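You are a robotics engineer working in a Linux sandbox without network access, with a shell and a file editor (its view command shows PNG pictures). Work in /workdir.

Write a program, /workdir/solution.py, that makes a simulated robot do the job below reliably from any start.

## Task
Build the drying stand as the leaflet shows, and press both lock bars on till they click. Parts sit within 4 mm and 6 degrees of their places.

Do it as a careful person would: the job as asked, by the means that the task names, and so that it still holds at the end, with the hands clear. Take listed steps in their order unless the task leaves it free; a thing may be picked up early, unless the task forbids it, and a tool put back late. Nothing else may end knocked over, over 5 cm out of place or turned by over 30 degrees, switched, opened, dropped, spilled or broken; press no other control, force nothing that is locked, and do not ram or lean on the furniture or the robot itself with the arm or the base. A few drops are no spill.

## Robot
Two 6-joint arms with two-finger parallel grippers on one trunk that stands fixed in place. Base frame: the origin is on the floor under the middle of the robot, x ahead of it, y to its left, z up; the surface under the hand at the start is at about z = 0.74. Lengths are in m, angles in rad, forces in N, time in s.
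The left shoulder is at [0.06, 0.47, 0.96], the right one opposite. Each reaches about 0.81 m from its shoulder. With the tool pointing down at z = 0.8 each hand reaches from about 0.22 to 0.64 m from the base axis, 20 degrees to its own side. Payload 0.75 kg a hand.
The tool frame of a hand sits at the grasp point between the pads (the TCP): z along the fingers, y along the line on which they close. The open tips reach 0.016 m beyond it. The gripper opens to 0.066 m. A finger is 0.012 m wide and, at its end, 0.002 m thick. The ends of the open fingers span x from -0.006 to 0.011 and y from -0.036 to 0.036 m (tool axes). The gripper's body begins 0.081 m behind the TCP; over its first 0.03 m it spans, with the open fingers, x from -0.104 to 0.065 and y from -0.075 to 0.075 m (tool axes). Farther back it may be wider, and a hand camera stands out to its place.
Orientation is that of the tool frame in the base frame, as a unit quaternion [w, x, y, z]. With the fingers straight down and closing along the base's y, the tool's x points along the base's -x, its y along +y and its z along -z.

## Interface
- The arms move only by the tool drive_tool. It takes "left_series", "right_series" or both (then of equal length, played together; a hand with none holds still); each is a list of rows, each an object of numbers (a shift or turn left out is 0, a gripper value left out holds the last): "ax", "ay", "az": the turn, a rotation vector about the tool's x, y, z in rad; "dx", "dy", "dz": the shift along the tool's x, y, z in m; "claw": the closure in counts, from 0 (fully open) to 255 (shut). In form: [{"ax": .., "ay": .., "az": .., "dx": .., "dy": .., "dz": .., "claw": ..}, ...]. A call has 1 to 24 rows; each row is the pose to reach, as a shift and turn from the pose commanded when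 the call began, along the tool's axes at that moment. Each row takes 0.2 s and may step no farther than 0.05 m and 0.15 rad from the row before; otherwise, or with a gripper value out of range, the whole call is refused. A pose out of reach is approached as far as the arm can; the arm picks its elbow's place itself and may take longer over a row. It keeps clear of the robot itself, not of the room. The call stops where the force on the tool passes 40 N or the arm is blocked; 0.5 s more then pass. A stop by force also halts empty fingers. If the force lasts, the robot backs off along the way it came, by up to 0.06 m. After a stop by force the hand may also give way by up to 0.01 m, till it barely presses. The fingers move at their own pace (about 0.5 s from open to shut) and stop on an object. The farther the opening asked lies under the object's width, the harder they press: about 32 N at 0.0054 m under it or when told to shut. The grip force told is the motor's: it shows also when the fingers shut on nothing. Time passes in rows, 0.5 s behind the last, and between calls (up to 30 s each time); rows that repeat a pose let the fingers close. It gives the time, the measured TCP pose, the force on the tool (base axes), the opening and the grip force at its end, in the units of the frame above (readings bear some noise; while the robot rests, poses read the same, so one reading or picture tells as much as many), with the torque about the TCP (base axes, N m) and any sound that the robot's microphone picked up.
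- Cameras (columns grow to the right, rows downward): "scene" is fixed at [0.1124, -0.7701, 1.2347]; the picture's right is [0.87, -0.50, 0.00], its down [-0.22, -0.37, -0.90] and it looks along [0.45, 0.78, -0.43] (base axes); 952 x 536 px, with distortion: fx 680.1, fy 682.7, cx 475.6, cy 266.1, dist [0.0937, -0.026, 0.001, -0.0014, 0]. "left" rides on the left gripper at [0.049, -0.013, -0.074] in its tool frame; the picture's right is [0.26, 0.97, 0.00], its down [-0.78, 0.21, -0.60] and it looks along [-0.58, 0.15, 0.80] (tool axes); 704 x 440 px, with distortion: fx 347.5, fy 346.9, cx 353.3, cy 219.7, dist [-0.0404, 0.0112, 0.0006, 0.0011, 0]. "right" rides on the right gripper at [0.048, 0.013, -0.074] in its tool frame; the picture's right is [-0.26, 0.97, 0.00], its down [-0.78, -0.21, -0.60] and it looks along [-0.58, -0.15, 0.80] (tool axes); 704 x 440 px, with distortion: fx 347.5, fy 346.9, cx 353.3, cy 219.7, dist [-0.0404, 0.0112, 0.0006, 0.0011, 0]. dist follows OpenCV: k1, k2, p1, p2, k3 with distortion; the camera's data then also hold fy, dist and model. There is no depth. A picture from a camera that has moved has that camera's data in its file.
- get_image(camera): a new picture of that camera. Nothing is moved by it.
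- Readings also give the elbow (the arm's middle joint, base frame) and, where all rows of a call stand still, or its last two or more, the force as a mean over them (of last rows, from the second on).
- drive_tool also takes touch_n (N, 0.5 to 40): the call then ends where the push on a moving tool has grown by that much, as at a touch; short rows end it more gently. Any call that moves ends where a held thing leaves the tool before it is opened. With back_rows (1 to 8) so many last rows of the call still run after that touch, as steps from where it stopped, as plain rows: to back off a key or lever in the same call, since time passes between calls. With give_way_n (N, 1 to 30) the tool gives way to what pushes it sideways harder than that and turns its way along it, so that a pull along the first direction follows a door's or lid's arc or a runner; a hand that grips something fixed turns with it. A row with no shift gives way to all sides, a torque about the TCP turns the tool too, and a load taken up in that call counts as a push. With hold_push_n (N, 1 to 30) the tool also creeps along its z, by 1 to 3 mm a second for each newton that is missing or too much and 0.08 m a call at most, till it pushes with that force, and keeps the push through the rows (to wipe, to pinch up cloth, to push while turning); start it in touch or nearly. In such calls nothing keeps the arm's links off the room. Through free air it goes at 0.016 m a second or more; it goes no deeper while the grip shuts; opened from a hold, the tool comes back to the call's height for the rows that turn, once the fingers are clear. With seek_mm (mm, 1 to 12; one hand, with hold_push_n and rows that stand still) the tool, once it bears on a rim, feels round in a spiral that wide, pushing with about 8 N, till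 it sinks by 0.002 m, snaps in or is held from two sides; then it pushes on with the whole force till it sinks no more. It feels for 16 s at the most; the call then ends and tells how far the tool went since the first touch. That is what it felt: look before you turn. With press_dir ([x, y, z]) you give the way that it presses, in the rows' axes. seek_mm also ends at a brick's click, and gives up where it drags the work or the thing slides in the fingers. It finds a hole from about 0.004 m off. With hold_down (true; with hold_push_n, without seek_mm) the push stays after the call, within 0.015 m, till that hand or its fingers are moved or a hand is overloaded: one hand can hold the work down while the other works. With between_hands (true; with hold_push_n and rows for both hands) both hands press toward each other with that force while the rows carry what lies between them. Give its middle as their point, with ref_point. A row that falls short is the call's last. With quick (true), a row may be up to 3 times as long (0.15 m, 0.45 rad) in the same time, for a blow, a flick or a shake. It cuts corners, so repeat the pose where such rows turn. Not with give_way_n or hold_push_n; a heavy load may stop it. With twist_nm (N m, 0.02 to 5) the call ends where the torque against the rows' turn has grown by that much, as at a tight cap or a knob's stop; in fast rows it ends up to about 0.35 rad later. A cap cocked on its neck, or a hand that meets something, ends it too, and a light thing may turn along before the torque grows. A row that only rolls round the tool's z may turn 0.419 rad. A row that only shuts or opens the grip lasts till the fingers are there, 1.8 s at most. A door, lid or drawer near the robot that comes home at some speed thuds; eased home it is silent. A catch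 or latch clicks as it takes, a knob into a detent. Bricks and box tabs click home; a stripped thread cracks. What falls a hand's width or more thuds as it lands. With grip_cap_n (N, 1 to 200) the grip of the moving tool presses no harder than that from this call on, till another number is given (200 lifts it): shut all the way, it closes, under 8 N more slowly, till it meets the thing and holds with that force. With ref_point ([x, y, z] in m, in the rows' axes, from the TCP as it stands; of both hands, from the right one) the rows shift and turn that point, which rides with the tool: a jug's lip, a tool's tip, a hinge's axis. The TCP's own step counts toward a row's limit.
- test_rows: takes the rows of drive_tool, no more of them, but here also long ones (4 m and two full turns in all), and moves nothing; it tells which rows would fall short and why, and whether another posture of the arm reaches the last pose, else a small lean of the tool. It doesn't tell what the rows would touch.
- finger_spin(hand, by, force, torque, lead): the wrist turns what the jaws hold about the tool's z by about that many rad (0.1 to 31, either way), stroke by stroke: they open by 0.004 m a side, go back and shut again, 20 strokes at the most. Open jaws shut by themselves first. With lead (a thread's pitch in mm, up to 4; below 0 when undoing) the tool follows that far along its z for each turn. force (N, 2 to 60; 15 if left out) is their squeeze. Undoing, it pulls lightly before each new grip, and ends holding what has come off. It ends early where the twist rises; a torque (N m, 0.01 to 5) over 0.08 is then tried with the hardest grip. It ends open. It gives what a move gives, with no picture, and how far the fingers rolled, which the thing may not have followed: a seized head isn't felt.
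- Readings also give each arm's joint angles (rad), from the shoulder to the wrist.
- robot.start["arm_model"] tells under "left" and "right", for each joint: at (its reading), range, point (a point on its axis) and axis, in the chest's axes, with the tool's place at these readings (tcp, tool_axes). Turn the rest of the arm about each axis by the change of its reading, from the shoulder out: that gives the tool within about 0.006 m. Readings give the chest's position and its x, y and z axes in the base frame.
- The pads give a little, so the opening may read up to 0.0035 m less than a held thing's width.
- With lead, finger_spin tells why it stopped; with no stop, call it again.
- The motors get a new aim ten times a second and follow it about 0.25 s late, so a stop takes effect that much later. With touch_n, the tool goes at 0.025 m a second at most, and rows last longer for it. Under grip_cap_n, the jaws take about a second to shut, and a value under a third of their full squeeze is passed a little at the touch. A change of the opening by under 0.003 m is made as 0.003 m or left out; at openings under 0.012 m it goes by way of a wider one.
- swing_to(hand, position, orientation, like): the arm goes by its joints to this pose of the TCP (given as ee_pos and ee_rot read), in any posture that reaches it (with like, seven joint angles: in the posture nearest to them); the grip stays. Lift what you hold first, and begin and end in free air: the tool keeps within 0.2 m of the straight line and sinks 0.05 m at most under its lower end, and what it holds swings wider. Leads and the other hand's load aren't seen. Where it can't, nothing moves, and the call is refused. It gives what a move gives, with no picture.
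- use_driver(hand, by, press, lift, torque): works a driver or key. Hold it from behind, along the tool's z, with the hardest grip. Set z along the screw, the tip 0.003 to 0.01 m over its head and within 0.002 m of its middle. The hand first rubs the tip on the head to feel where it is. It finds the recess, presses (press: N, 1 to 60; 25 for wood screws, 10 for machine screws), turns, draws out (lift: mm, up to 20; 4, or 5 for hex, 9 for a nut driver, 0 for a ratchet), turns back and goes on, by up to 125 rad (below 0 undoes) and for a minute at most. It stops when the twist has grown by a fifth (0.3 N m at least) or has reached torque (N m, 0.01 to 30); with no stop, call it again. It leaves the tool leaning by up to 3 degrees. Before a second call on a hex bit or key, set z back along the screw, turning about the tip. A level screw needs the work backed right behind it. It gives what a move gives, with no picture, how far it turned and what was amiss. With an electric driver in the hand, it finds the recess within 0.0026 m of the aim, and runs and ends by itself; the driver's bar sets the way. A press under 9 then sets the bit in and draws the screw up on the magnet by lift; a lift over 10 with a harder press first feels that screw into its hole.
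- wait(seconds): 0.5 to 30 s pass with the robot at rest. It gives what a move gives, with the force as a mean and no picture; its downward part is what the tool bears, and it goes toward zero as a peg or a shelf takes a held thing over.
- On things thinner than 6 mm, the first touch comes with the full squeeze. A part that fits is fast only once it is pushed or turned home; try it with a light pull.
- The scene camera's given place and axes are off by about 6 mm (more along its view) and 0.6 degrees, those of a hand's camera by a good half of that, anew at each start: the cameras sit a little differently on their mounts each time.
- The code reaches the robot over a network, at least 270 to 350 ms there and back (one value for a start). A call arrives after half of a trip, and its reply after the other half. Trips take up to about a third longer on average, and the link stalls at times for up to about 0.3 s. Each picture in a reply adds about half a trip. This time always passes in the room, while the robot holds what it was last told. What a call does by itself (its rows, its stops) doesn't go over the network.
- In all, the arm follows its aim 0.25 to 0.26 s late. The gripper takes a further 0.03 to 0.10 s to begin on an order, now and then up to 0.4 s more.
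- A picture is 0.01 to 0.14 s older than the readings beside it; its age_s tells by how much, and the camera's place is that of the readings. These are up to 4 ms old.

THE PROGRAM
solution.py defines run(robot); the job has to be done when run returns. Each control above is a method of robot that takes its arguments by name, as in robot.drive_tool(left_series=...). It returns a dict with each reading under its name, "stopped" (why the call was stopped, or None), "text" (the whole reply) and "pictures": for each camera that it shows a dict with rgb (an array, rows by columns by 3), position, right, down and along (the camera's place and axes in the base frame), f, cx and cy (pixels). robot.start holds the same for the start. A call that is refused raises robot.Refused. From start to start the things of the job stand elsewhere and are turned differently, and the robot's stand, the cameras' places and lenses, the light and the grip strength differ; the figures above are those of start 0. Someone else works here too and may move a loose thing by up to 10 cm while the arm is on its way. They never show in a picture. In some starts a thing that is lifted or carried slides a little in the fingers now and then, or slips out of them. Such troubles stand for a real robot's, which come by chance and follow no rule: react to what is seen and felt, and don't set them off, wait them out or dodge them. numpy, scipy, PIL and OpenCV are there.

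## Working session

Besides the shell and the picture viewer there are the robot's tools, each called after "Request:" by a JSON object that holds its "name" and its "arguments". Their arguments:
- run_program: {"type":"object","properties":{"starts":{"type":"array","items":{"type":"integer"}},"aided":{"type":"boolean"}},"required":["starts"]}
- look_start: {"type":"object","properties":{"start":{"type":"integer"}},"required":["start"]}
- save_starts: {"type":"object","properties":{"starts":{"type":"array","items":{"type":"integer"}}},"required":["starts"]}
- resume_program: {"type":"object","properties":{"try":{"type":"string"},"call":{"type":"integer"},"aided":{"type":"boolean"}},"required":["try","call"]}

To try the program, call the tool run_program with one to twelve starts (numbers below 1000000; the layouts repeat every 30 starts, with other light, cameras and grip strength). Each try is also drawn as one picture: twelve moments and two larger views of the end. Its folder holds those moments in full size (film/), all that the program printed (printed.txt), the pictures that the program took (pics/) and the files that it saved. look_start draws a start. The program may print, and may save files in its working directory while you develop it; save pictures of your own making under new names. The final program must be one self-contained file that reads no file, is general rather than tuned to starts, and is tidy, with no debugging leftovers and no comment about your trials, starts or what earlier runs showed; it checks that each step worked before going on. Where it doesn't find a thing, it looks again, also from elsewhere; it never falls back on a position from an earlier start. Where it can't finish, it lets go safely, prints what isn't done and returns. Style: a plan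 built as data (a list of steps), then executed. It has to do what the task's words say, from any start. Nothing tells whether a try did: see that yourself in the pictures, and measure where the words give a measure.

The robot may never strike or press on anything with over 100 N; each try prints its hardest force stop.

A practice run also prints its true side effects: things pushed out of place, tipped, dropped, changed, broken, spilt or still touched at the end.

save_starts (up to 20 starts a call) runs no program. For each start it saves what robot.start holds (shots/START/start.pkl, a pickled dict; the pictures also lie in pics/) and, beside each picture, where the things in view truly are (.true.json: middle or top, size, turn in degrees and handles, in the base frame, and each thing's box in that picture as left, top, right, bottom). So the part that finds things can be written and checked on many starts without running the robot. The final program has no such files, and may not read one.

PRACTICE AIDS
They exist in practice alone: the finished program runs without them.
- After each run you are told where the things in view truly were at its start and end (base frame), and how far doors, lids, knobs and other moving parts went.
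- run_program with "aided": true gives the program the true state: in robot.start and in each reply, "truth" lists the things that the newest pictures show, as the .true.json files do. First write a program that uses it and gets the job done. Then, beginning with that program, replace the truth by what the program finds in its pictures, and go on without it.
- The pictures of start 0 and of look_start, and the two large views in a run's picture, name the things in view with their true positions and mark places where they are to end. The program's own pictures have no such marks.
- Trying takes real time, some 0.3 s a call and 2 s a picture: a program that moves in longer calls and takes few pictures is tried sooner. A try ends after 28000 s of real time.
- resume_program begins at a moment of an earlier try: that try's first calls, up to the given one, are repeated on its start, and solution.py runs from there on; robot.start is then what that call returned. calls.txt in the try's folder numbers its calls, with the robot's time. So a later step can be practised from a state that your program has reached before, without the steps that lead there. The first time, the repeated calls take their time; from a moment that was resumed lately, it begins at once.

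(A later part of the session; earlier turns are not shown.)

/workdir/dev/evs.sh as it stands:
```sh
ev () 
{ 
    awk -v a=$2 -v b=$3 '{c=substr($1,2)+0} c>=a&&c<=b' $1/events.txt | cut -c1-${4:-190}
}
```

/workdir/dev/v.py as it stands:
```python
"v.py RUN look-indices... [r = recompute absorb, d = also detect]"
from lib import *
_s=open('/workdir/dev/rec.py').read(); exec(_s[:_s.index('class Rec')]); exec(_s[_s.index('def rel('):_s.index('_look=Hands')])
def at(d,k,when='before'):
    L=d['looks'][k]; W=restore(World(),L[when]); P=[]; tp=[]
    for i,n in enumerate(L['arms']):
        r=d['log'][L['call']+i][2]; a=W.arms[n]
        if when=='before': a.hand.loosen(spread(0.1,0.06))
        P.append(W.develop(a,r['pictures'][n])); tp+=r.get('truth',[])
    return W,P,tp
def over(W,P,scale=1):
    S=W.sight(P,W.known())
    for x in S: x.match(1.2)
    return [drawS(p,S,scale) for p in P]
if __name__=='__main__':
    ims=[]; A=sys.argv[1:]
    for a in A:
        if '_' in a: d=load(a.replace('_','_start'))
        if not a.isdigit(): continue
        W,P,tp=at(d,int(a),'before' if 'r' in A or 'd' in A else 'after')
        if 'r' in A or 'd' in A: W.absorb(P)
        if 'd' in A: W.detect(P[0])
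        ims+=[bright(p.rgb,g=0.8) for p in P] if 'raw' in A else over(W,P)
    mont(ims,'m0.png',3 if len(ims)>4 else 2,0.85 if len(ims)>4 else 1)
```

```bash
cd /workdir/dev && ls ../runs/028_start10 ../runs/028_start10/film | head -40; python - <<'E'
from PIL import Image
import glob
ims=[]
for s in (10,12,13):
    f=sorted(glob.glob(f'../runs/028_start{s}/film/*'))
    print(f[-3:])
E
. ./evs.sh; ev ../runs/028_start13 300 410 170
```

```text
../runs/028_start10:
calls.txt
events.txt
film
film.png
log.pkl
pics
printed.txt
solution.py

../runs/028_start10/film:
00_0s.png
01_64s.png
02_141s.png
03_282s.png
04_463s.png
05_740s.png
06_1035s.png
07_1357s.png
08_1688s.png
09_2085s.png
10_2574s.png
11_3037s.png
['../runs/028_start10/film/09_2085s.png', '../runs/028_start10/film/10_2574s.png', '../runs/028_start10/film/11_3037s.png']
['../runs/028_start12/film/09_1167s.png', '../runs/028_start12/film/10_1369s.png', '../runs/028_start12/film/11_1606s.png']
['../runs/028_start13/film/09_1043s.png', '../runs/028_start13/film/10_1161s.png', '../runs/028_start13/film/11_1327s.png']
c300 L66 t749     glide err [0.4 0.8 0.7] F [-4.  5. -3.] gap 8.6 rai[0.6 0.6 8.8|-9.9 -0.2 -0.1]
c302 L66 t749   look l+r 1.6s rai6:0.70/172 rai9:0.52/44 rai[0.0 0.6 8.9|-9.9 -1.7 -0.2]
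c303 L67 t753     glide err [-0.1 -0.5  0.3] F [ 1.  1. -2.] gap 8.6 rai[-0.2 0.1 16.2|-10.0 -1.8 -0.5]
c305 L67 t753   look l+r 0.6s rai6:0.68/176 rai[-0.4 0.1 16.3|-9.9 -1.9 -0.5]
c306 L68 t756     glide err [0.8 0.7 0.4] F [-0.  3. -2.] gap 8.6 rai[3.0 0.5 16.9|-9.9 -0.1 0.1]
c307 L68 t757     glide err [ 0.   0.9 -1.8] F [ 2. -3. -2.] gap 8.6 rai[2.2 0.9 14.7|-9.9 0.1 0.2]
c308 L68 t759     glide err [-0.3 -0.2 -0.4] F [-3.  4. -3.] gap 8.6 rai[1.6 -0.1 16.1|-10.0 0.1 0.0]
c309 L68 t760     glide err [ 0.1 -1.   0.4] F [  6. -10.   2.] gap 8.6 rai[1.8 -1.0 8.4|-9.9 -0.0 -0.3]
c311 L68 t760   look l+r 1.5s rai6:0.72/172 rai9:0.52/45 rai[1.8 -1.1 8.2|-9.9 -2.0 -0.1]
c312 L69 t764     glide err [-0.3  0.9 -0.1] F [-3.  5. -3.] gap 8.6 rai[1.8 -0.2 15.5|-9.8 -2.0 -0.3]
c314 L69 t764   look l+r 0.8s rai6:0.70/175 rai[1.7 -0.3 15.4|-9.8 -2.2 -0.3]
c315 L70 t768     glide err [-1.5 -1.1 -0.2] F [ 0. -1. -2.] gap 8.6 rai[-3.8 -0.7 16.3|-10.0 -0.2 -0.1]
c316 L70 t769     glide err [ 0.1 -0.1  1.5] F [ 4. -7.  1.] gap 8.6 rai[-2.0 -0.1 18.0|-10.1 0.0 -0.0]
c317 L70 t771     glide err [-0.   0.8  0.9] F [-4.  7. -2.] gap 8.6 rai[-1.8 0.8 8.9|-9.9 -0.1 -0.2]
c319 L70 t771   look l+r 1.4s rai6:0.70/173 rai9:0.49/41 rai[-1.9 0.4 9.8|-10.0 -1.9 -0.0]
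c320 L71 t775     glide err [-0.1 -1.  -1.8] F [  8. -10.   0.] gap 8.6 rai[-2.3 -0.5 13.9|-9.9 -1.8 -0.2]
c322 L71 t775   look l+r 1.2s rai6:0.69/172 rai9:0.53/39 rai[-2.6 -0.5 13.2|-9.8 -1.9 -0.2]
c323 L72 t779     glide err [ 0.3  0.4 -0.2] F [-2.  3. -3.] gap 8.6 rai[0.3 2.2 16.3|-10.1 0.1 0.0]
c324 L72 t781     glide err [ 0.6 -0.5  0.9] F [-2.  2. -1.] gap 8.8 rai[0.4 1.4 8.9|-9.8 -0.1 -0.3]
c326 L72 t781   look l+r 1.3s rai6:0.70/172 rai9:0.50/46 rai[0.6 1.4 8.6|-9.8 -2.9 -0.1]
c327 L73 t784     glide err [ 0.4 -0.6  2.2] F [-0. -1. -0.] gap 8.6 rai[0.8 0.7 16.2|-10.0 -3.0 -0.1]
c327 L73 t784 watch right   
c330 L73 t790   look l+r 0.8s rai6:0.67/251 rai[0.4 0.8 16.0|-10.0 -3.5 0.1]
c331 L74 t793     glide err [-0.  -0.4 -2.8] F [  8. -10.   1.] gap 8.6 rai[-0.2 -0.4 13.7|-9.9 0.1 -0.3]
c332 L74 t794     glide err [ 0.2 -0.4  0.4] F [ 7. -9.  0.] gap 8.6 rai[0.0 -0.5 16.9|-10.1 -0.1 -0.2]
c333 L74 t796     glide err [-1.1  1.3 -2.2] F [ 0.  0. -2.] gap 8.6 rai[-0.8 1.6 14.3|-9.7 0.2 -0.1]
c334 L74 t797     glide err [-0.2  0.3  1.2] F [ 0. -2. -1.] gap 8.6 rai[-0.1 0.4 17.7|-10.0 0.1 -0.0]
c335 L74 t799     glide err [-0.   0.4  0.7] F [-5.  6. -3.] gap 8.6 rai[0.0 0.4 8.7|-9.8 0.0 -0.1]
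c337 L74 t799   look l+r 0.9s rai6:0.70/246 rai[0.0 0.5 8.8|-9.8 -2.0 0.1]
c338 L75 t802     glide err [-0.1 -0.3  0.7] F [ 8. -9.  2.] gap 8.6 rai[-0.2 0.2 16.3|-9.8 -2.0 -0.0]
c340 L75 t802   look l+r 0.8s rai6:0.68/255 rai[-0.4 -0.1 16.0|-9.9 -2.1 0.0]
c341 L76 t805     glide err [-0.1  0.2  0.7] F [-6.  8. -4.] gap 8.6 rai[-0.0 -1.8 17.2|-9.9 -0.0 -0.1]
c342 L76 t807     glide err [ 0.9  0.1 -0.1] F [ 8. -9.  2.] gap 8.8 rai[0.9 -2.2 7.9|-9.9 -0.3 -0.4]
c344 L76 t807   look l+r 1.6s rai6:0.68/235 rai9:0.51/32 rai[1.1 -2.1 8.1|-9.9 -2.0 -0.3]
c345 L77 t811     glide err [-0.1 -0.8 -0.8] F [  8. -10.   1.] gap 8.6 rai[0.7 -2.9 14.8|-10.0 -1.9 -0.7]
c347 L77 t811   look l+r 0.8s rai6:0.69/253 rai[0.7 -2.8 14.2|-9.9 -2.1 -0.7]
c348 L78 t814     glide err [ 0.  -0.8  0.2] F [ 8. -8.  2.] gap 8.6 rai[3.3 -0.8 16.7|-10.0 -0.0 -0.1]
c349 L78 t816     glide err [-0.3 -0.1 -1.7] F [ 5. -6.  1.] gap 8.6 rai[3.2 0.0 14.8|-10.0 0.0 -0.1]
c350 L78 t818     glide err [0.2 0.6 0.3] F [-5.  7. -3.] gap 8.8 rai[3.8 0.5 8.3|-9.8 -0.2 -0.2]
c352 L78 t818   look l+r 1.0s rai6:0.70/239 rai9:0.54/33 rai[3.7 0.4 8.9|-9.9 -1.8 -0.1]
c353 L79 t821     glide err [ 0.2 -0.7 -0.5] F [  7. -10.   1.] gap 8.6 rai[3.7 -0.3 15.4|-9.9 -1.8 -0.3]
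c355 L79 t821   look l+r 0.8s rai6:0.68/252 rai[3.5 -0.1 14.2|-9.7 -1.8 -0.2]
c356 L80 t824     glide err [-0.1  0.7 -3.4] F [ 10. -11.   1.] gap 8.6 rai[-3.4 0.7 13.1|-9.7 -0.0 -0.4]
c357 L80 t826     glide err [0.3 0.5 1.5] F [-5.  6. -3.] gap 8.6 rai[-3.1 0.4 18.0|-10.0 -0.0 0.2]
c358 L80 t827     glide err [-0.6  1.2  0.1] F [ 1.  1. -1.] gap 8.6 rai[-3.8 1.3 16.6|-9.7 0.1 -0.0]
c359 L80 t829     glide err [ 0.4 -0.1  2.8] F [-7.  9. -4.] gap 8.6 rai[-3.2 -0.2 19.3|-10.1 -0.0 -0.0]
c360 L80 t831     glide err [0.7 0.9 1.4] F [-5.  7. -4.] gap 8.6 rai[-2.6 0.7 9.4|-9.9 -0.3 -0.1]
c362 L80 t831   look l+r 0.8s rai6:0.71/241 rai[-2.4 0.4 10.2|-10.0 -1.1 -0.1]
c363 L81 t834     glide err [-0.8  0.5 -4.5] F [ 10. -12.   0.] gap 8.6 rai[-3.0 1.1 12.7|-9.7 -0.9 -0.4]
c363 L81 t834 TROUBLE the rail does not go in
c364 L81 t836     glide err [ 0.  -0.5  1.9] F [ 0. -0. -1.] gap 8.6 rai[-3.2 0.6 44.5|-10.0 -0.9 -0.4]
c364 L81 t836 lay_down left  
c366 L81 t846 INJECT rail [0.168 0.083 0.278]
c367 L81 t848 SOUND thud
c368 L81 t849 TROUBLE the rail is not between the fingers
c371 L81 t858   look l 0.3s   LOST:rail
c373 L82 t864   look l 0.3s   LOST:rail
c376 L83 t873   look l 0.4s   LOST:rail
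c376 L84 t873   FOUND det rail[254.  57.   3.][-0. -0.]
c379 L84 t887   look l 0.3s  
c381 L85 t893   look l 0.3s   LOST:rail
c383 L86 t897   look l 0.3s   LOST:rail
c386 L87 t909   look l 0.2s   LOST:rail
c386 L88 t909   FOUND det rail[252.  55.   2.][ 0. -0.]
c389 L88 t924   look l 0.4s upr3:0.24/30 
c392 L89 t936   look l 0.2s   LOST:rail
c394 L90 t940   look l 0.3s   LOST:rail
c396 L91 t945   look l 0.2s   LOST:rail
c396 L92 t945   FOUND det rail[252.  57.   2.][-0.  0.]
c399 L92 t957   look l 0.2s  
c401 L93 t963   look l 0.3s   LOST:rail
c403 L94 t968   look l 0.5s rai8:0.36/6  LOST:rail
c405 L95 t974   look l 0.3s   LOST:rail
c405 L96 t974   FOUND det rail[253.  57.   2.][ 0. -0.]
c407 L96 t984   look l 0.6s upr3:0.42/30 
c409 L97 t988   look l 0.2s   LOST:rail
```

```bash
cd /workdir/dev && . ./evs.sh; ev ../runs/028_start13 200 300 170 | grep -v glide; python v.py 028_13 66 74
```

```text
c200 L45 t533 back_off right
c202 L45 t536   look r 0.3s  
c202 L46 t536 pick right upright#2 cost 1.3 lean 30 roll -0
c202 L46 t536 grasp right upright#2 cost 1.3 lean 30 roll -0
c204 L46 t541   look r 0.3s  
c206 L47 t544   look r 0.3s  
c210 L48 t551 back_off right 0.05
c211 L48 t554 insert right [-0.1    0.     0.006]
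c214 L48 t566 watch left  
c217 L48 t571   look r+l 0.8s upr2:0.73/269 upr[-2.1 0.4 47.4|0.2 0.8 0.3]
c220 L49 t575   look r+l 1.2s upr2:0.73/290 rai9:0.42/22 upr[0.1 0.1 23.4|0.1 0.2 -0.3]
c224 L50 t580   look r+l 1.1s upr2:0.74/270 rai9:0.39/31 upr[-0.4 -0.3 10.3|-0.2 0.0 -0.2]
c225 L51 t584 open_fingers right 0.056
c227 L51 t586 back_off right
c230 L51 t589   look r+l 1.5s rai9:0.38/35 
c230 L52 t589 pick left rail#6 cost 0.4 lean 20 roll -0
c230 L52 t589 grasp left rail#6 cost 0.4 lean 20 roll -0
c232 L52 t596   look l 0.4s  
c234 L53 t600   look l 0.3s  
c238 L54 t607 back_off left 0.05
c239 L54 t609 insert left [ 0.    -0.048  0.155]
c241 L54 t620 watch right  
c245 L54 t631   look l+r 2.0s rai6:0.77/348 rai9:0.52/91 rai[0.1 0.9 42.4|-20.1 0.3 -0.2]
c246 L55 t636 STOP stopped in row 5 (left hand): the held thing left the tool; the commanded pose is now the measured one
c247 L55 t637 TROUBLE the rail is not between the fingers
c247 L55 t637 back_off left
c251 L55 t648   look l 0.3s   LOST:rail
c255 L56 t661   look r 0.9s upr3:0.54/73  LOST:rail
c258 L57 t671   look l 0.3s   LOST:rail
c258 L58 t671   FOUND tri rail[  7. -32. 157.][ 1. -0.]
c258 L58 t671 pick left rail#6 cost 0.8 lean 34 roll -0
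c258 L58 t671 grasp left rail#6 cost 0.8 lean 34 roll -0
c261 L58 t685   look l 0.4s  
c263 L59 t688   look l 0.3s  
c267 L60 t696 back_off left 0.05
c268 L60 t698 insert left [ 0.    -0.048  0.155]
c269 L60 t700 watch right  
c272 L60 t705   look l+r 1.8s rai6:0.65/282 rai9:0.51/90 rai[-0.9 0.8 46.8|-9.9 1.0 0.2]
c275 L61 t710   look l+r 0.7s rai6:0.67/262 rai[1.0 0.1 20.0|-9.8 0.1 -0.0]
c282 L62 t719   look l+r 1.8s rai6:0.69/239 rai[0.7 -0.1 9.3|-9.9 -1.5 -0.1]
c285 L63 t723   look l+r 0.8s rai6:0.67/255 rai[-0.2 0.1 16.0|-9.7 -1.4 -0.1]
c292 L64 t732   look l+r 1.2s rai6:0.68/238 rai[0.7 -0.2 9.9|-10.1 -1.6 -0.0]
c293 L65 t736 watch right   
c296 L65 t741   look l+r 0.8s rai6:0.69/177 rai[-1.5 -0.8 13.8|-10.0 -1.4 -0.3]
```

View /workdir/dev/m0.png

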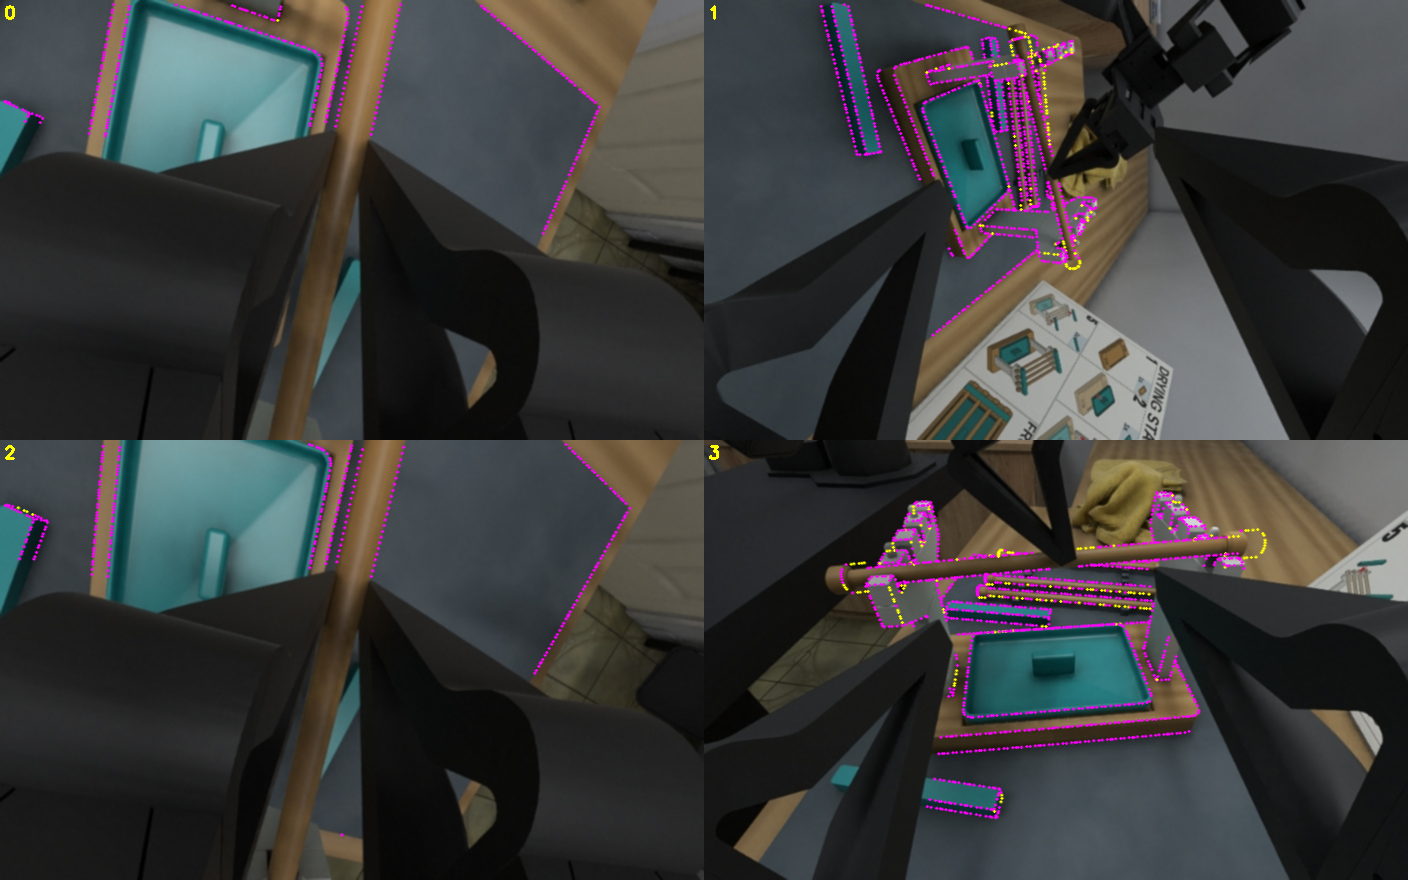

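```bash
cd /workdir/dev && cat src/f_world.py
```

```text
# --------------------------------------------------------------------------
# The world: finding things and keeping track of them
# --------------------------------------------------------------------------

KIT = {"base": 1, "tray": 1, "upright": 2, "bar": 2, "rail": 4}
LYING = {"board": IDENTITY, "base": IDENTITY, "tray": IDENTITY, "bar": turn("z", np.pi / 2), "rail": shift(z=8 * MM),
         "upright": shift(-88 * MM, 0, UPRIGHT_THICK / 2) @ turn("y", np.pi / 2)}
BAR_ON_END = shift(z=BAR[1] / 2) @ turn("x", np.pi / 2)
BAR_ROLLS = shift(z=BAR[2] / 2) @ turn("y", degrees(0, 90, 180, 270)) @ shift(z=-BAR[2] / 2)
BOARD_Z = TABLE_Z + BOARD[2]

# The parts' places in the base's axes.
SLOT_FLOOR = BASE[2] - SLOT_DEPTH
SLOTS = shift([SLOT_X, -SLOT_X], 0, SLOT_FLOOR)
SEATS = {"tray": shift(z=[BASE[2] - RECESS_DEPTH]), "upright": SLOTS,
         "rail": shift(0, NOTCH_Y, SLOT_FLOOR + NOTCH_Z + RAIL_RADIUS), "bar": SLOTS @ shift(z=UPRIGHT_TOP)}

# How far off a candidate pose may be, in mm and degrees.
CANDIDATE_DOUBTS = {"board": (30, 5), "rail": (5, 2)}
# What has to show of a lying thing for it to count as found: flanks, samples on each, share of them found.
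FLANK_DEMANDS = {"board": [(3, 9, 0.55)], "rail": [(4, 4, 0.43), (3, 8, 0.58)]}


class Evidence:
    """How much of a thing's outline was found: in all, and on each of its four flanks."""

    def __init__(self, sightings, thing):
        found, self.counts = np.zeros(4), np.zeros(4)
        level = np.sort(np.argsort(np.abs(thing.pose[2, :3]))[:2])
        for sighting in sightings:
            if sighting.thing is thing:
                _, normals, motion = sighting.lay_out()
                axis = np.abs(np.einsum("ni,nij->nj", normals, motion[..., level])).argmax(1)
                beyond = (sighting.points - thing.shape.middle)[np.arange(len(axis)), level[axis]] > 0
                found += np.bincount(2 * axis + beyond, sighting.found, 4)
                self.counts += np.bincount(2 * axis + beyond, minlength=4)
        self.count = self.counts.sum()
        self.share, self.shares = found.sum() / max(self.count, 1), found / np.maximum(self.counts, 1)
        weakest = self.shares[self.counts > 8].min(initial=1)
        self.sure = self.share > 0.58 and weakest > 0.2
        self.likely = self.share > 0.42 and self.shares[self.counts > 0.2 * self.count].min() > 0.15
        self.absent = self.share < 0.25 and self.count > 60

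    def shows(self, flanks, count, share):
        """Whether so many flanks are in view with so many samples, each with that share of them found."""
        shares = self.shares[self.counts >= count]
        return len(shares) >= flanks and shares.min() > share


def footprint(shape, pose, cell):
    """A shape seen from above, on a grid that is centred on the world's origin."""
    half = int(np.abs(apply(pose, shape.vertices)[:, :2]).max() / cell) + 8
    mask = np.zeros((2 * half + 1,) * 2, np.uint8)
    for solid in shape.solids:
        corners = (apply(pose, solid)[:, 1::-1] / cell + half) * 16
        cv2.fillConvexPoly(mask, cv2.convexHull(corners.round().astype(np.int32)), 1, shift=4)
    return mask


class Ballot:
    """One picture's votes on where a lost part is: for the rays that show its colour
    where nothing known explains that, and against all others as far as they reach."""

    def __init__(self, world, picture, kind):
        grid, colour = world.grid(2 * MM, (0.4, 0.55)), SHAPES[kind].colour
        self.eye, self.corner = picture.camera.pose[:3, 3], grid[0, 0]
        pixels, depth = picture.project(grid)
        shown, things = picture.holds(pixels) & (depth > 0), [world.surroundings, *world.screens(picture)]
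        covers = np.ones((len(things), *shown.shape), np.float32)
        covers[:, shown] = [cover(grid[shown], self.eye, thing) for thing in things]
        self.covers = covers.max(0)
        alike = np.array([thing.shape.colour in (colour, None) for thing in things])[covers.argmax(0)]
        explained = np.where(self.covers > 0, alike, (colour == "wood") & (world.overhang(grid) > 0))
        votes = sample(picture.colours["shaded white" if kind == "upright" else colour], pixels) - 0.4
        self.votes = cv2.GaussianBlur(np.minimum(votes, 1 - cv2.dilate(explained.astype(np.float32), np.ones((5, 5)))), (0, 0), 0.8)

    def count(self, points):
        shares = np.minimum((points[..., 2] - self.corner[2]) / (self.eye[2] - self.corner[2]), 0.99)
        cells = (self.eye - self.corner + (points - self.eye) / (1 - shares[..., None]))[..., 1::-1] / (2 * MM)
        return sample(self.votes, cells) * (shares > sample(self.covers, cells) - 0.005)

    def weigh(self, clouds):
        """The votes for each cloud of points, weighted by how large it appears."""
        return self.count(clouds).mean(1) * np.sqrt(unit(clouds[:, ::4] - self.eye).var(1).sum(1))


def elect(ballots, kind, room, rng):
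    """The pose, at any slant, at which a part gets the most votes; room is an array of points where it may be."""
    shape, centred = SHAPES[kind], LYING[kind].copy()
    centred[:3, 3] -= apply(centred, shape.middle)
    points = apply(centred, rng.choice(shape.probes, 50))
    points -= np.clip(points, -3 * MM, 3 * MM)
    slants = degrees(180, 70, 0 if kind in ("rail", "bar") else 50)

    def poses(tries):
        return shift(*tries.T[:3]) @ turn("z", tries[:, 3]) @ turn("y", tries[:, 4]) @ turn("x", tries[:, 5])

    seeds = room.reshape(-1, 3)[np.argsort(-sum(ballot.count(room) for ballot in ballots).ravel())[:300]]
    tries = np.c_[np.zeros((20000, 3)), rng.uniform(-slants, slants, (20000, 3))]
    tries[:, :3] = rng.choice(seeds, 20000) - np.einsum("nij,nj->ni", poses(tries)[:, :3, :3], rng.choice(points, 20000))
    for stride in np.geomspace(15 * MM, 1 * MM, 14):
        tries = tries[tries[:, 2] < room[..., 2].max()]
        placed = apply(poses(tries), points)
        best = tries[np.argsort(-sum(ballot.weigh(placed) for ballot in ballots))[:150]]
        strides = stride * np.r_[0.5, 0.5, 0.5, (slants > 0) / shape.radius]
        tries = np.r_[best, np.repeat(best, 20, 0) + rng.normal(0, strides, (3000, 6))]
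    return poses(tries[:1])[0] @ centred


def lies_within(part, other):
    """Whether the core of a part is inside another; the hollow base and tray are left out."""
    core = apply(invert(other.pose) @ part.pose, np.array([solid.mean(0) for solid in part.shape.solids]))
    return {part.kind, other.kind}.isdisjoint(["base", "tray"]) and other.shape.distance(core).min() < 0


class Thing(Frame):
    """The board or a part. A part is astray from a mishap till it is fitted: it may lie anyhow."""

    def __init__(self, belief, kind):
        super().__init__(belief, IDENTITY, spread(0, 0), shape=SHAPES[kind])
        self.kind = kind
        self.found = self.astray = False
        self.holder = None

    def landmarks(self):
        return apply(self.pose, self.shape.probes[::1 + len(self.shape.probes) // 8])

    def unsettle(self, millimetres, angle, tipped=False):
        """Allows for its having slid and turned, between the fingers or on whatever it lies on."""
        if self.holder:
            into = adjoint(invert(self.local))
            self.loosen(into @ spread(millimetres * np.array([1, 0.2, 1]), angle * np.array([0.4, 2, 0.4])) @ into.T)
        else:
            rise = 1.0 if tipped else 0.5 if self.parent else {"board": 0.0, "rail": 0.5}.get(self.kind, 0.06)
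            self.loosen(own_axes(self.pose, spread(millimetres * np.array([1, 1, rise]), angle * np.array([rise, rise, 1]))))

    def lay(self, pose, millimetres, angle):
        """Takes it to lie loose, near this pose."""
        self.parent = self.holder = None
        self.put(pose, spread(0, 0))
        self.unsettle(millimetres, angle)

    def pinch(self, arm, hold):
        """Takes it to ride in a hand, whose pads have centred and squared it."""
        offset = to_twist(invert(arm.hand.pose) @ self.pose @ hold) * [1, 0, 1, 0, 1, 0]
        self.parent, self.holder = arm.hand, arm
        self.put(arm.hand.pose @ from_twist(offset) @ invert(hold), spread(0, 0))
        self.unsettle(1.5, 1)


class World:
    def __init__(self):
        self.belief = Belief()
        self.rng = np.random.default_rng(0)
        self.arms = {name: ArmModel(self.belief, name) for name in ("left", "right")}
        self.greys, self.lenses = {}, {}
        self.phantoms, self.misses = [], []
        self.board = Thing(self.belief, "board")
        self.board.put(shift(0.47, 0, BOARD_Z))
        self.parts = [Thing(self.belief, kind) for kind, count in KIT.items() for _ in range(count)]
        self.base = self.parts[0]
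        self.surroundings = Frame(self.belief, IDENTITY, parent=self.board, shape=surroundings_shape())
        self.cradles = Frame(self.belief, IDENTITY, parent=self.board, shape=cradles_shape())
        self.first_belief = self.belief.state
        self.shaken = False

    def forget(self):
        """Gives up all that was learnt of the arms, and takes all things to be lost."""
        for thing in [self.board, *self.parts]:
            thing.put(thing.pose)
            thing.found = False
        self.belief.state = self.first_belief
        self.shaken = False
        self.phantoms.clear()

    def known(self):
        return [thing for thing in [self.board, *self.parts] if thing.found]

    def lost(self, *kinds):
        """The things of these kinds that are not found; those that were on the stand come last."""
        things = [thing for thing in [self.board, *self.parts] if thing.kind in kinds and not thing.found]
        return sorted(things, key=lambda thing: thing.parent is self.base)

    def overhang(self, points):
        """How far points lie beyond the board's edge."""
        return (np.abs(apply(invert(self.board.pose), points)[..., :2]) - BOARD[:2] / 2).max(-1)

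    def screens(self, picture):
        """All that may hide something in a picture."""
        bodies = [body for arm in self.arms.values() for body in arm.bodies if body is not picture.camera.parent]
        return [TRUNK, *bodies, *(part for part in self.parts if part.found)] if self.board.found else bodies

    def develop(self, arm, data):
        """Makes a Picture whose colours are balanced on the board."""
        picture = self.lenses[arm] = Picture(data, arm.camera)
        points = apply(self.board.pose, (self.rng.random((900, 3)) - 0.5) * BOARD * [1, 1, 0])
        pixels, depth = picture.project(points)
        shown = picture.holds(pixels) & (depth > 0) & ~hidden(points, picture.camera.pose[:3, 3], self.screens(picture))
        colours = sample(picture.rgb, pixels[None])[0][shown]
        tint = colours / BOARD_TINT
        colours = colours[(np.ptp(tint, axis=1) < 0.25 * tint[:, 1]) & (tint[:, 1] > 35) & (tint[:, 1] < 150)]
        if len(colours) > 20:
            self.greys[arm] = np.quantile(colours, 0.6, axis=0)
        picture.classify(self.greys.get(arm, 80 * BOARD_TINT))
        return picture

    def sight(self, pictures, things):
        sightings = [Sighting(picture, thing, self.screens(picture)) for picture in pictures for thing in things]
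        return [sighting for sighting in sightings if len(sighting) > 5]

    def aim_camera(self, arm, picture):
        """Finds how a hand's camera sits on its mount from the fingers in its picture."""
        prior = self.belief.state
        search(self.belief, self.sight([picture], arm.fingers), arm.camera.rows(arm.hand), self.rng)
        refine(self.belief, prior, self.sight([picture], arm.fingers), (4, 2, 1.2))

    def align(self, pictures, things):
        """One update of the belief by the edges of these things."""
        belief, prior = self.belief, self.belief.state
        sightings = self.sight(pictures, things)
        for picture in pictures:
            landmarks = [each for each in sightings if each.picture is picture and not each.thing.holder]
            if len(landmarks) > 1:
                search(belief, landmarks, picture.camera.rows(max(landmarks, key=len).thing), self.rng)
        for thing in things:
            own = [sighting for sighting in sightings if sighting.thing is thing]
            if own:
                search(belief, own, thing.rows(max(own, key=len).picture.camera), self.rng)
        refine(belief, prior, sightings, (3.5, 2))
        sightings = self.sight(pictures, things)
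        refine(belief, prior, sightings, (2, 1.2))
        return sightings

    def absorb(self, pictures, focus=None):
        """Updates the belief by new pictures, first by the things that are surely where they were."""
        prior, things = self.belief.state, self.known()
        sightings = self.align(pictures, things)
        verdicts = {thing: Evidence(sightings, thing) for thing in things}
        anchored = sum(verdict.count for verdict in verdicts.values() if verdict.sure) > 300
        doubtful = [thing for thing, verdict in verdicts.items()
                    if verdict.count and not verdict.sure and (anchored or thing is not self.board)]
        if doubtful:
            doubtful = [thing for thing in things if thing in doubtful or thing.parent in doubtful]
            self.belief.state = prior
            sightings = self.align(pictures, [thing for thing in things if thing not in doubtful])
            for thing in doubtful:
                if thing.found:
                    sightings += self.reconsider(pictures, thing, 0.05 if thing is focus or thing.holder else 0.25)
        for rail in [thing for thing in self.known() if thing.kind == "rail" and thing.parent]:
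            self.find_ends(pictures, rail)
        for first, second in itertools.combinations(self.known(), 2):
            if first.kind == second.kind and not (first.parent or second.parent) and lies_within(first, second):
                self.lose(first if second is focus else second)
        return sightings

    def reconsider(self, pictures, thing, lead):
        """Looks for a thing where it was, then nearby, then tipped; a new pose needs a lead
        in the share of the outline found. A part that is clearly not there counts as lost."""
        prior = self.belief.state
        sightings = self.align(pictures, [thing])
        stayed, posterior = Evidence(sightings, thing), self.belief.state
        enough = 250 if thing is self.board else 100 if thing.parent is self.base else 40
        if not stayed.sure and stayed.count > 40:
            for millimetres, angle, tipped, flanks in [(10, 5, False, 2), (30, 8, False, 3), (8, 6, thing.kind in SEATS, 3)]:
                self.belief.state = prior
                thing.unsettle(millimetres, angle, tipped)
                nearby = self.align(pictures, [thing])
                moved = Evidence(nearby, thing)
                better = moved.sure and moved.share > stayed.share + lead and moved.count > enough
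                if better and (moved.counts >= 4).sum() >= flanks and self.is_possible(pictures[0], thing):
                    return nearby
        if stayed.likely or thing.holder:
            self.belief.state = posterior
            return sightings
        self.belief.state = prior
        if stayed.absent and thing is not self.board:
            self.lose(thing)
        return sightings

    def find_ends(self, pictures, rail):
        """Shifts a rail along itself, where its ends show far better that way."""
        sightings, nominal, offsets = self.sight(pictures, [rail]), rail.nominal, np.arange(-8, 9) * MM
        tips = np.concatenate([[], *(np.abs(sighting.tangents[:, 0]) for sighting in sightings)]) < 0.5
        if tips.sum() < 6:
            return
        shares = []
        for offset in offsets:
            rail.nominal = nominal @ shift(offset)
            for sighting in sightings:
                sighting.match(1.2)
            shares.append(np.concatenate([sighting.found for sighting in sightings])[tips].mean())
        rail.nominal = nominal
        if max(shares) > np.compress(np.abs(offsets) < 1.5 * MM, shares).max() + 0.45:
            rail.nominal = nominal @ shift(offsets[np.argmax(shares)])
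            rail.loosen(spread(np.array([2, 0, 0]), 0))
            refine(self.belief, self.belief.state, sightings, (1.2,))

    def shows_holes(self, picture, pose):
        """Whether a picture shows the holes in the underside of a bar at this pose."""
        eye, covers, contrasts = picture.camera.pose[:3, 3], [self.cradles, *self.screens(picture)], []
        across, lengthwise = np.mgrid[-2:3, -9:10] * MM
        for hole in (PEG_Y, -PEG_Y):
            points = apply(pose, np.stack(np.broadcast_arrays(across, hole + lengthwise, 0.0), -1))
            pixels = picture.project(points)[0]
            if picture.holds(pixels).all() and not hidden(points[2] - 3 * MM * pose[:3, 2], eye, covers).any():
                light = sample(picture.rgb, pixels)[..., 1]
                plain = np.linspace(light[:, :3].mean(1), light[:, -3:].mean(1), light.shape[1]).T
                contrasts.append(cv2.blur((plain - light) / (plain + 20), (3, 2))[:, 6:-6].max())
        return min(contrasts, default=0.0) > 0.28 and unit(pose[:3, 3] - eye) @ pose[:3, 2] > 0.3

    def try_seat(self, pictures, part, share):
        """Takes a part to be in the nearest seat after all, if more than this share of its outline shows there."""
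        prior, nominal = self.belief.state, part.nominal
        part.put(min(self.base.pose @ SEATS[part.kind], key=lambda seat: apart(seat, part.pose)[0]), spread(0.7, 0.5))
        verdict = Evidence(self.align(pictures, [part]), part)
        if not (verdict.sure and verdict.count > 40 and verdict.share > share):
            self.belief.state, part.nominal = prior, nominal

    def lose(self, part):
        for each in self.parts:
            each.found &= part not in (each, each.parent)
        self.shaken |= part is self.base

    def refute(self, part, pose):
        """Takes a part to be lost, and what looked like it at this pose for a phantom."""
        self.lose(part)
        self.phantoms.append(Body(part.shape, pose))

    def agrees(self, sightings):
        """Whether all flanks of the board that are in view, and the parts on the whole, were found."""
        board = Evidence(sightings, self.board)
        found = np.concatenate([np.ones(20), *(sighting.found for sighting in sightings if sighting.thing is not self.board)])
        return board.shares[board.counts > 25].min(initial=1) > 0.25 and found.mean() > 0.6

    def drop(self, part):
        """Takes a part to have left its hand."""
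        part.lay(part.pose, 10, 5)
        part.astray = True
        self.lose(part)

    def is_possible(self, picture, thing):
        """Whether a thing lies neither within another, nor in one line of sight with another of its kind."""
        if thing is self.board:
            return True
        others = [other for other in self.parts if other.found and other is not thing]
        corners = apply(thing.pose, thing.shape.vertices)
        floors = self.board.pose[2, 3] - BOARD[2] * (self.overhang(corners) > -10 * MM)
        sunk = thing.parent is self.base and thing.local[2, 3] < SEATS[thing.kind][0, 2, 3] - 2.5 * MM
        if sunk or (corners[:, 2] < floors - 4 * MM).any() or any(lies_within(thing, other) for other in others):
            return False
        eye, inner = picture.camera.pose[:3, 3], apply(thing.pose, (thing.shape.probes + thing.shape.middle) / 2)
        return hidden(2 * inner - eye, eye, [other for other in others if other.kind == thing.kind]).mean() < 0.6

    def colour_map(self, picture, kind, grid):
        """From above: how much each spot of a level grid looks like a lying
        thing of this kind (above zero) or unlike it (below); zero where unseen."""
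        shape = SHAPES[kind]
        heights = apply(LYING[kind], shape.vertices)[:, 2]
        heights = [heights.mean()] if kind == "rail" else [heights.min(), min(heights.max(), 14 * MM)]
        looks, colour = 1.0, picture.colours[shape.colour]
        if kind == "base" and any(part.parent is self.base for part in self.parts):
            colour = np.maximum(colour, picture.colours["teal"])
        for height in heights:
            pixels, depth = picture.project(grid + height * UP)
            looks = np.minimum(looks, sample(colour, pixels))
        if kind == "rail":
            looks *= ridges(sample(picture.rgb[..., 0].copy(), pixels), 11)
        coarse = grid[1::3, 1::3] + heights[-1] * UP
        blocked = hidden(coarse.reshape(-1, 3), picture.camera.pose[:3, 3], self.screens(picture))
        seen = cv2.resize(blocked.reshape(coarse.shape[:2]).astype(np.float32), grid.shape[1::-1]) == 0
        seen &= picture.holds(pixels) & (depth > 0)
        if kind == "base":
            seen &= self.overhang(grid) < 0
        return ((looks - 0.4) * seen).astype(np.float32)

    def grid(self, cell, reach):
        """Level points about the board's middle."""
        xs, ys = (np.arange(-each, each, cell) for each in reach)
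        return np.stack(np.broadcast_arrays(xs[:, None], ys, 0.0), -1) + self.board.pose[:3, 3]

    def find_board(self, picture):
        """Looks for the board in the largest cluster of grey regions, with its gaps filled."""
        grid, grey = self.grid(3 * MM, (0.33, 0.48)), picture.colours["grey"]
        spots = cv2.morphologyEx((self.colour_map(picture, "board", grid) > 0.4).astype(np.uint8), cv2.MORPH_OPEN, np.ones((3, 3)))
        labels = cv2.connectedComponents(cv2.dilate(spots, np.ones((9, 9))))[1] * spots
        points = grid[labels == 1 + np.bincount(labels.ravel(), minlength=2)[1:].argmax()]
        if len(points):
            hull = cv2.convexHull(picture.project(points)[0].astype(np.int32))
            picture.colours["grey"] = cv2.fillConvexPoly(np.zeros_like(grey), hull, 1)
            best = self.candidates(picture, "board")[:1]
            picture.colours["grey"] = cv2.fillConvexPoly(grey, hull, 1)
            for pose in 5 * best:
                if self.confirm(picture, self.board, pose):
                    return

    def candidates(self, picture, kind):
        """Likely poses of a lying thing, the best first."""
        cell = {"board": 6, "rail": 2, "bar": 2}.get(kind, 3) * MM
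        grid = self.grid(cell, (0.4, 0.55) if kind == "board" else (0.26, 0.42))
        looks = self.colour_map(picture, kind, grid)
        best, best_yaw = np.zeros_like(looks), np.zeros_like(looks)
        yaws = {"board": (-42, 43, 3), "upright": (-90, 270, 6), "rail": (-90, 90, 2.5)}.get(kind, (-90, 90, 6))
        for yaw in degrees(np.arange(*yaws)):
            within = footprint(SHAPES[kind], turn("z", yaw) @ LYING[kind], cell)
            around = cv2.dilate(within, np.ones((3, 3)), iterations=4) - cv2.dilate(within, np.ones((3, 3)))
            kernel = (within / within.sum() - around / around.sum()).astype(np.float32)
            score = cv2.filter2D(looks, -1, kernel, borderType=cv2.BORDER_CONSTANT)
            best_yaw[score > best] = yaw
            best = np.maximum(best, score)
        length, width = np.ptp(apply(LYING[kind], SHAPES[kind].vertices), axis=0)[:2] / cell
        poses = []
        while best.max() > 0.15 and len(poses) < 8:
            row, column = np.unravel_index(best.argmax(), best.shape)
            yaw = float(best_yaw[row, column])
            place, ray = grid[row, column], grid[row, column] - picture.camera.pose[:3, 3]
            drop = BOARD[2] if kind != "board" and self.overhang(place) > 4 * MM else 0.0
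            poses.append(shift(*(place - ray * drop / ray[2])) @ turn("z", yaw) @ LYING[kind])
            cv2.ellipse(best, (int(column), int(row)), (int(0.7 * width), int(0.8 * length)), -yaw / DEG, 0, 360, 0, -1)
        return poses

    def confirm(self, picture, thing, pose, parent=None, tipped=False):
        """Takes a lost thing to be near this pose if its flanks show there."""
        prior, before = self.belief.state, (thing.nominal, thing.parent)
        thing.lay(pose, 0, 0)
        if parent:
            thing.parent = parent
            thing.put(pose)
        thing.unsettle(*((1.5, 1) if parent else (3, 2) if tipped else CANDIDATE_DOUBTS.get(thing.kind, (10, 5))), tipped)
        verdict = Evidence(self.align([picture], [thing]), thing)
        demands = [(2, 4, 0.3)] if parent else FLANK_DEMANDS.get(thing.kind, [(3, 4, 0.3)])
        middle = apply(thing.pose, [thing.shape.middle])
        refuted = any(phantom.shape is thing.shape and phantom.shape.distance(apply(invert(phantom.pose), middle))[0] < 5 * MM
                      for phantom in self.phantoms)
        shown = verdict.count > 30 and verdict.share > 0.52 and any(verdict.shows(*demand) for demand in demands)
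        thing.found = bool(shown and not refuted and self.is_possible(picture, thing))
        if not thing.found:
            self.belief.state = prior
            thing.nominal, thing.parent = before
        return thing.found

    def detect(self, picture):
        """Looks for the lost things in their seats, and flat on the board or beside it."""
        if not self.board.found:
            self.find_board(picture)
        for kind in KIT if self.board.found else []:
            for seat in SEATS.get(kind, []):
                if any(part.parent or part.astray for part in self.lost(kind)):
                    self.confirm(picture, self.lost(kind)[-1], self.base.pose @ seat, self.base)
            for pose in self.candidates(picture, kind) if self.lost(kind) else []:
                if kind == "base" and pose[:3, 0] @ self.base.pose[:3, 0] < 0:
                    pose = pose @ turn("z", np.pi)
                if self.lost(kind):
                    self.confirm(picture, self.lost(kind)[0], pose)
            if not self.base.found:
                return

    def triangulate(self, picture, kind, ballots):
        """Looks for a lost part that lies on others or leans against them, by this picture and the ballots of earlier ones."""
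        ballots.append(Ballot(self, picture, kind))
        for _ in range(2 if len(ballots) >= 3 else 0):
            room = apply(self.board.pose, self.rng.uniform((-0.23, -0.34, 0), (0.23, 0.34, 0.2), (600, 600, 3)))
            if self.confirm(picture, self.lost(kind)[0], elect(ballots[-6:], kind, room, self.rng), tipped=True):
                ballots.clear()
                return
```

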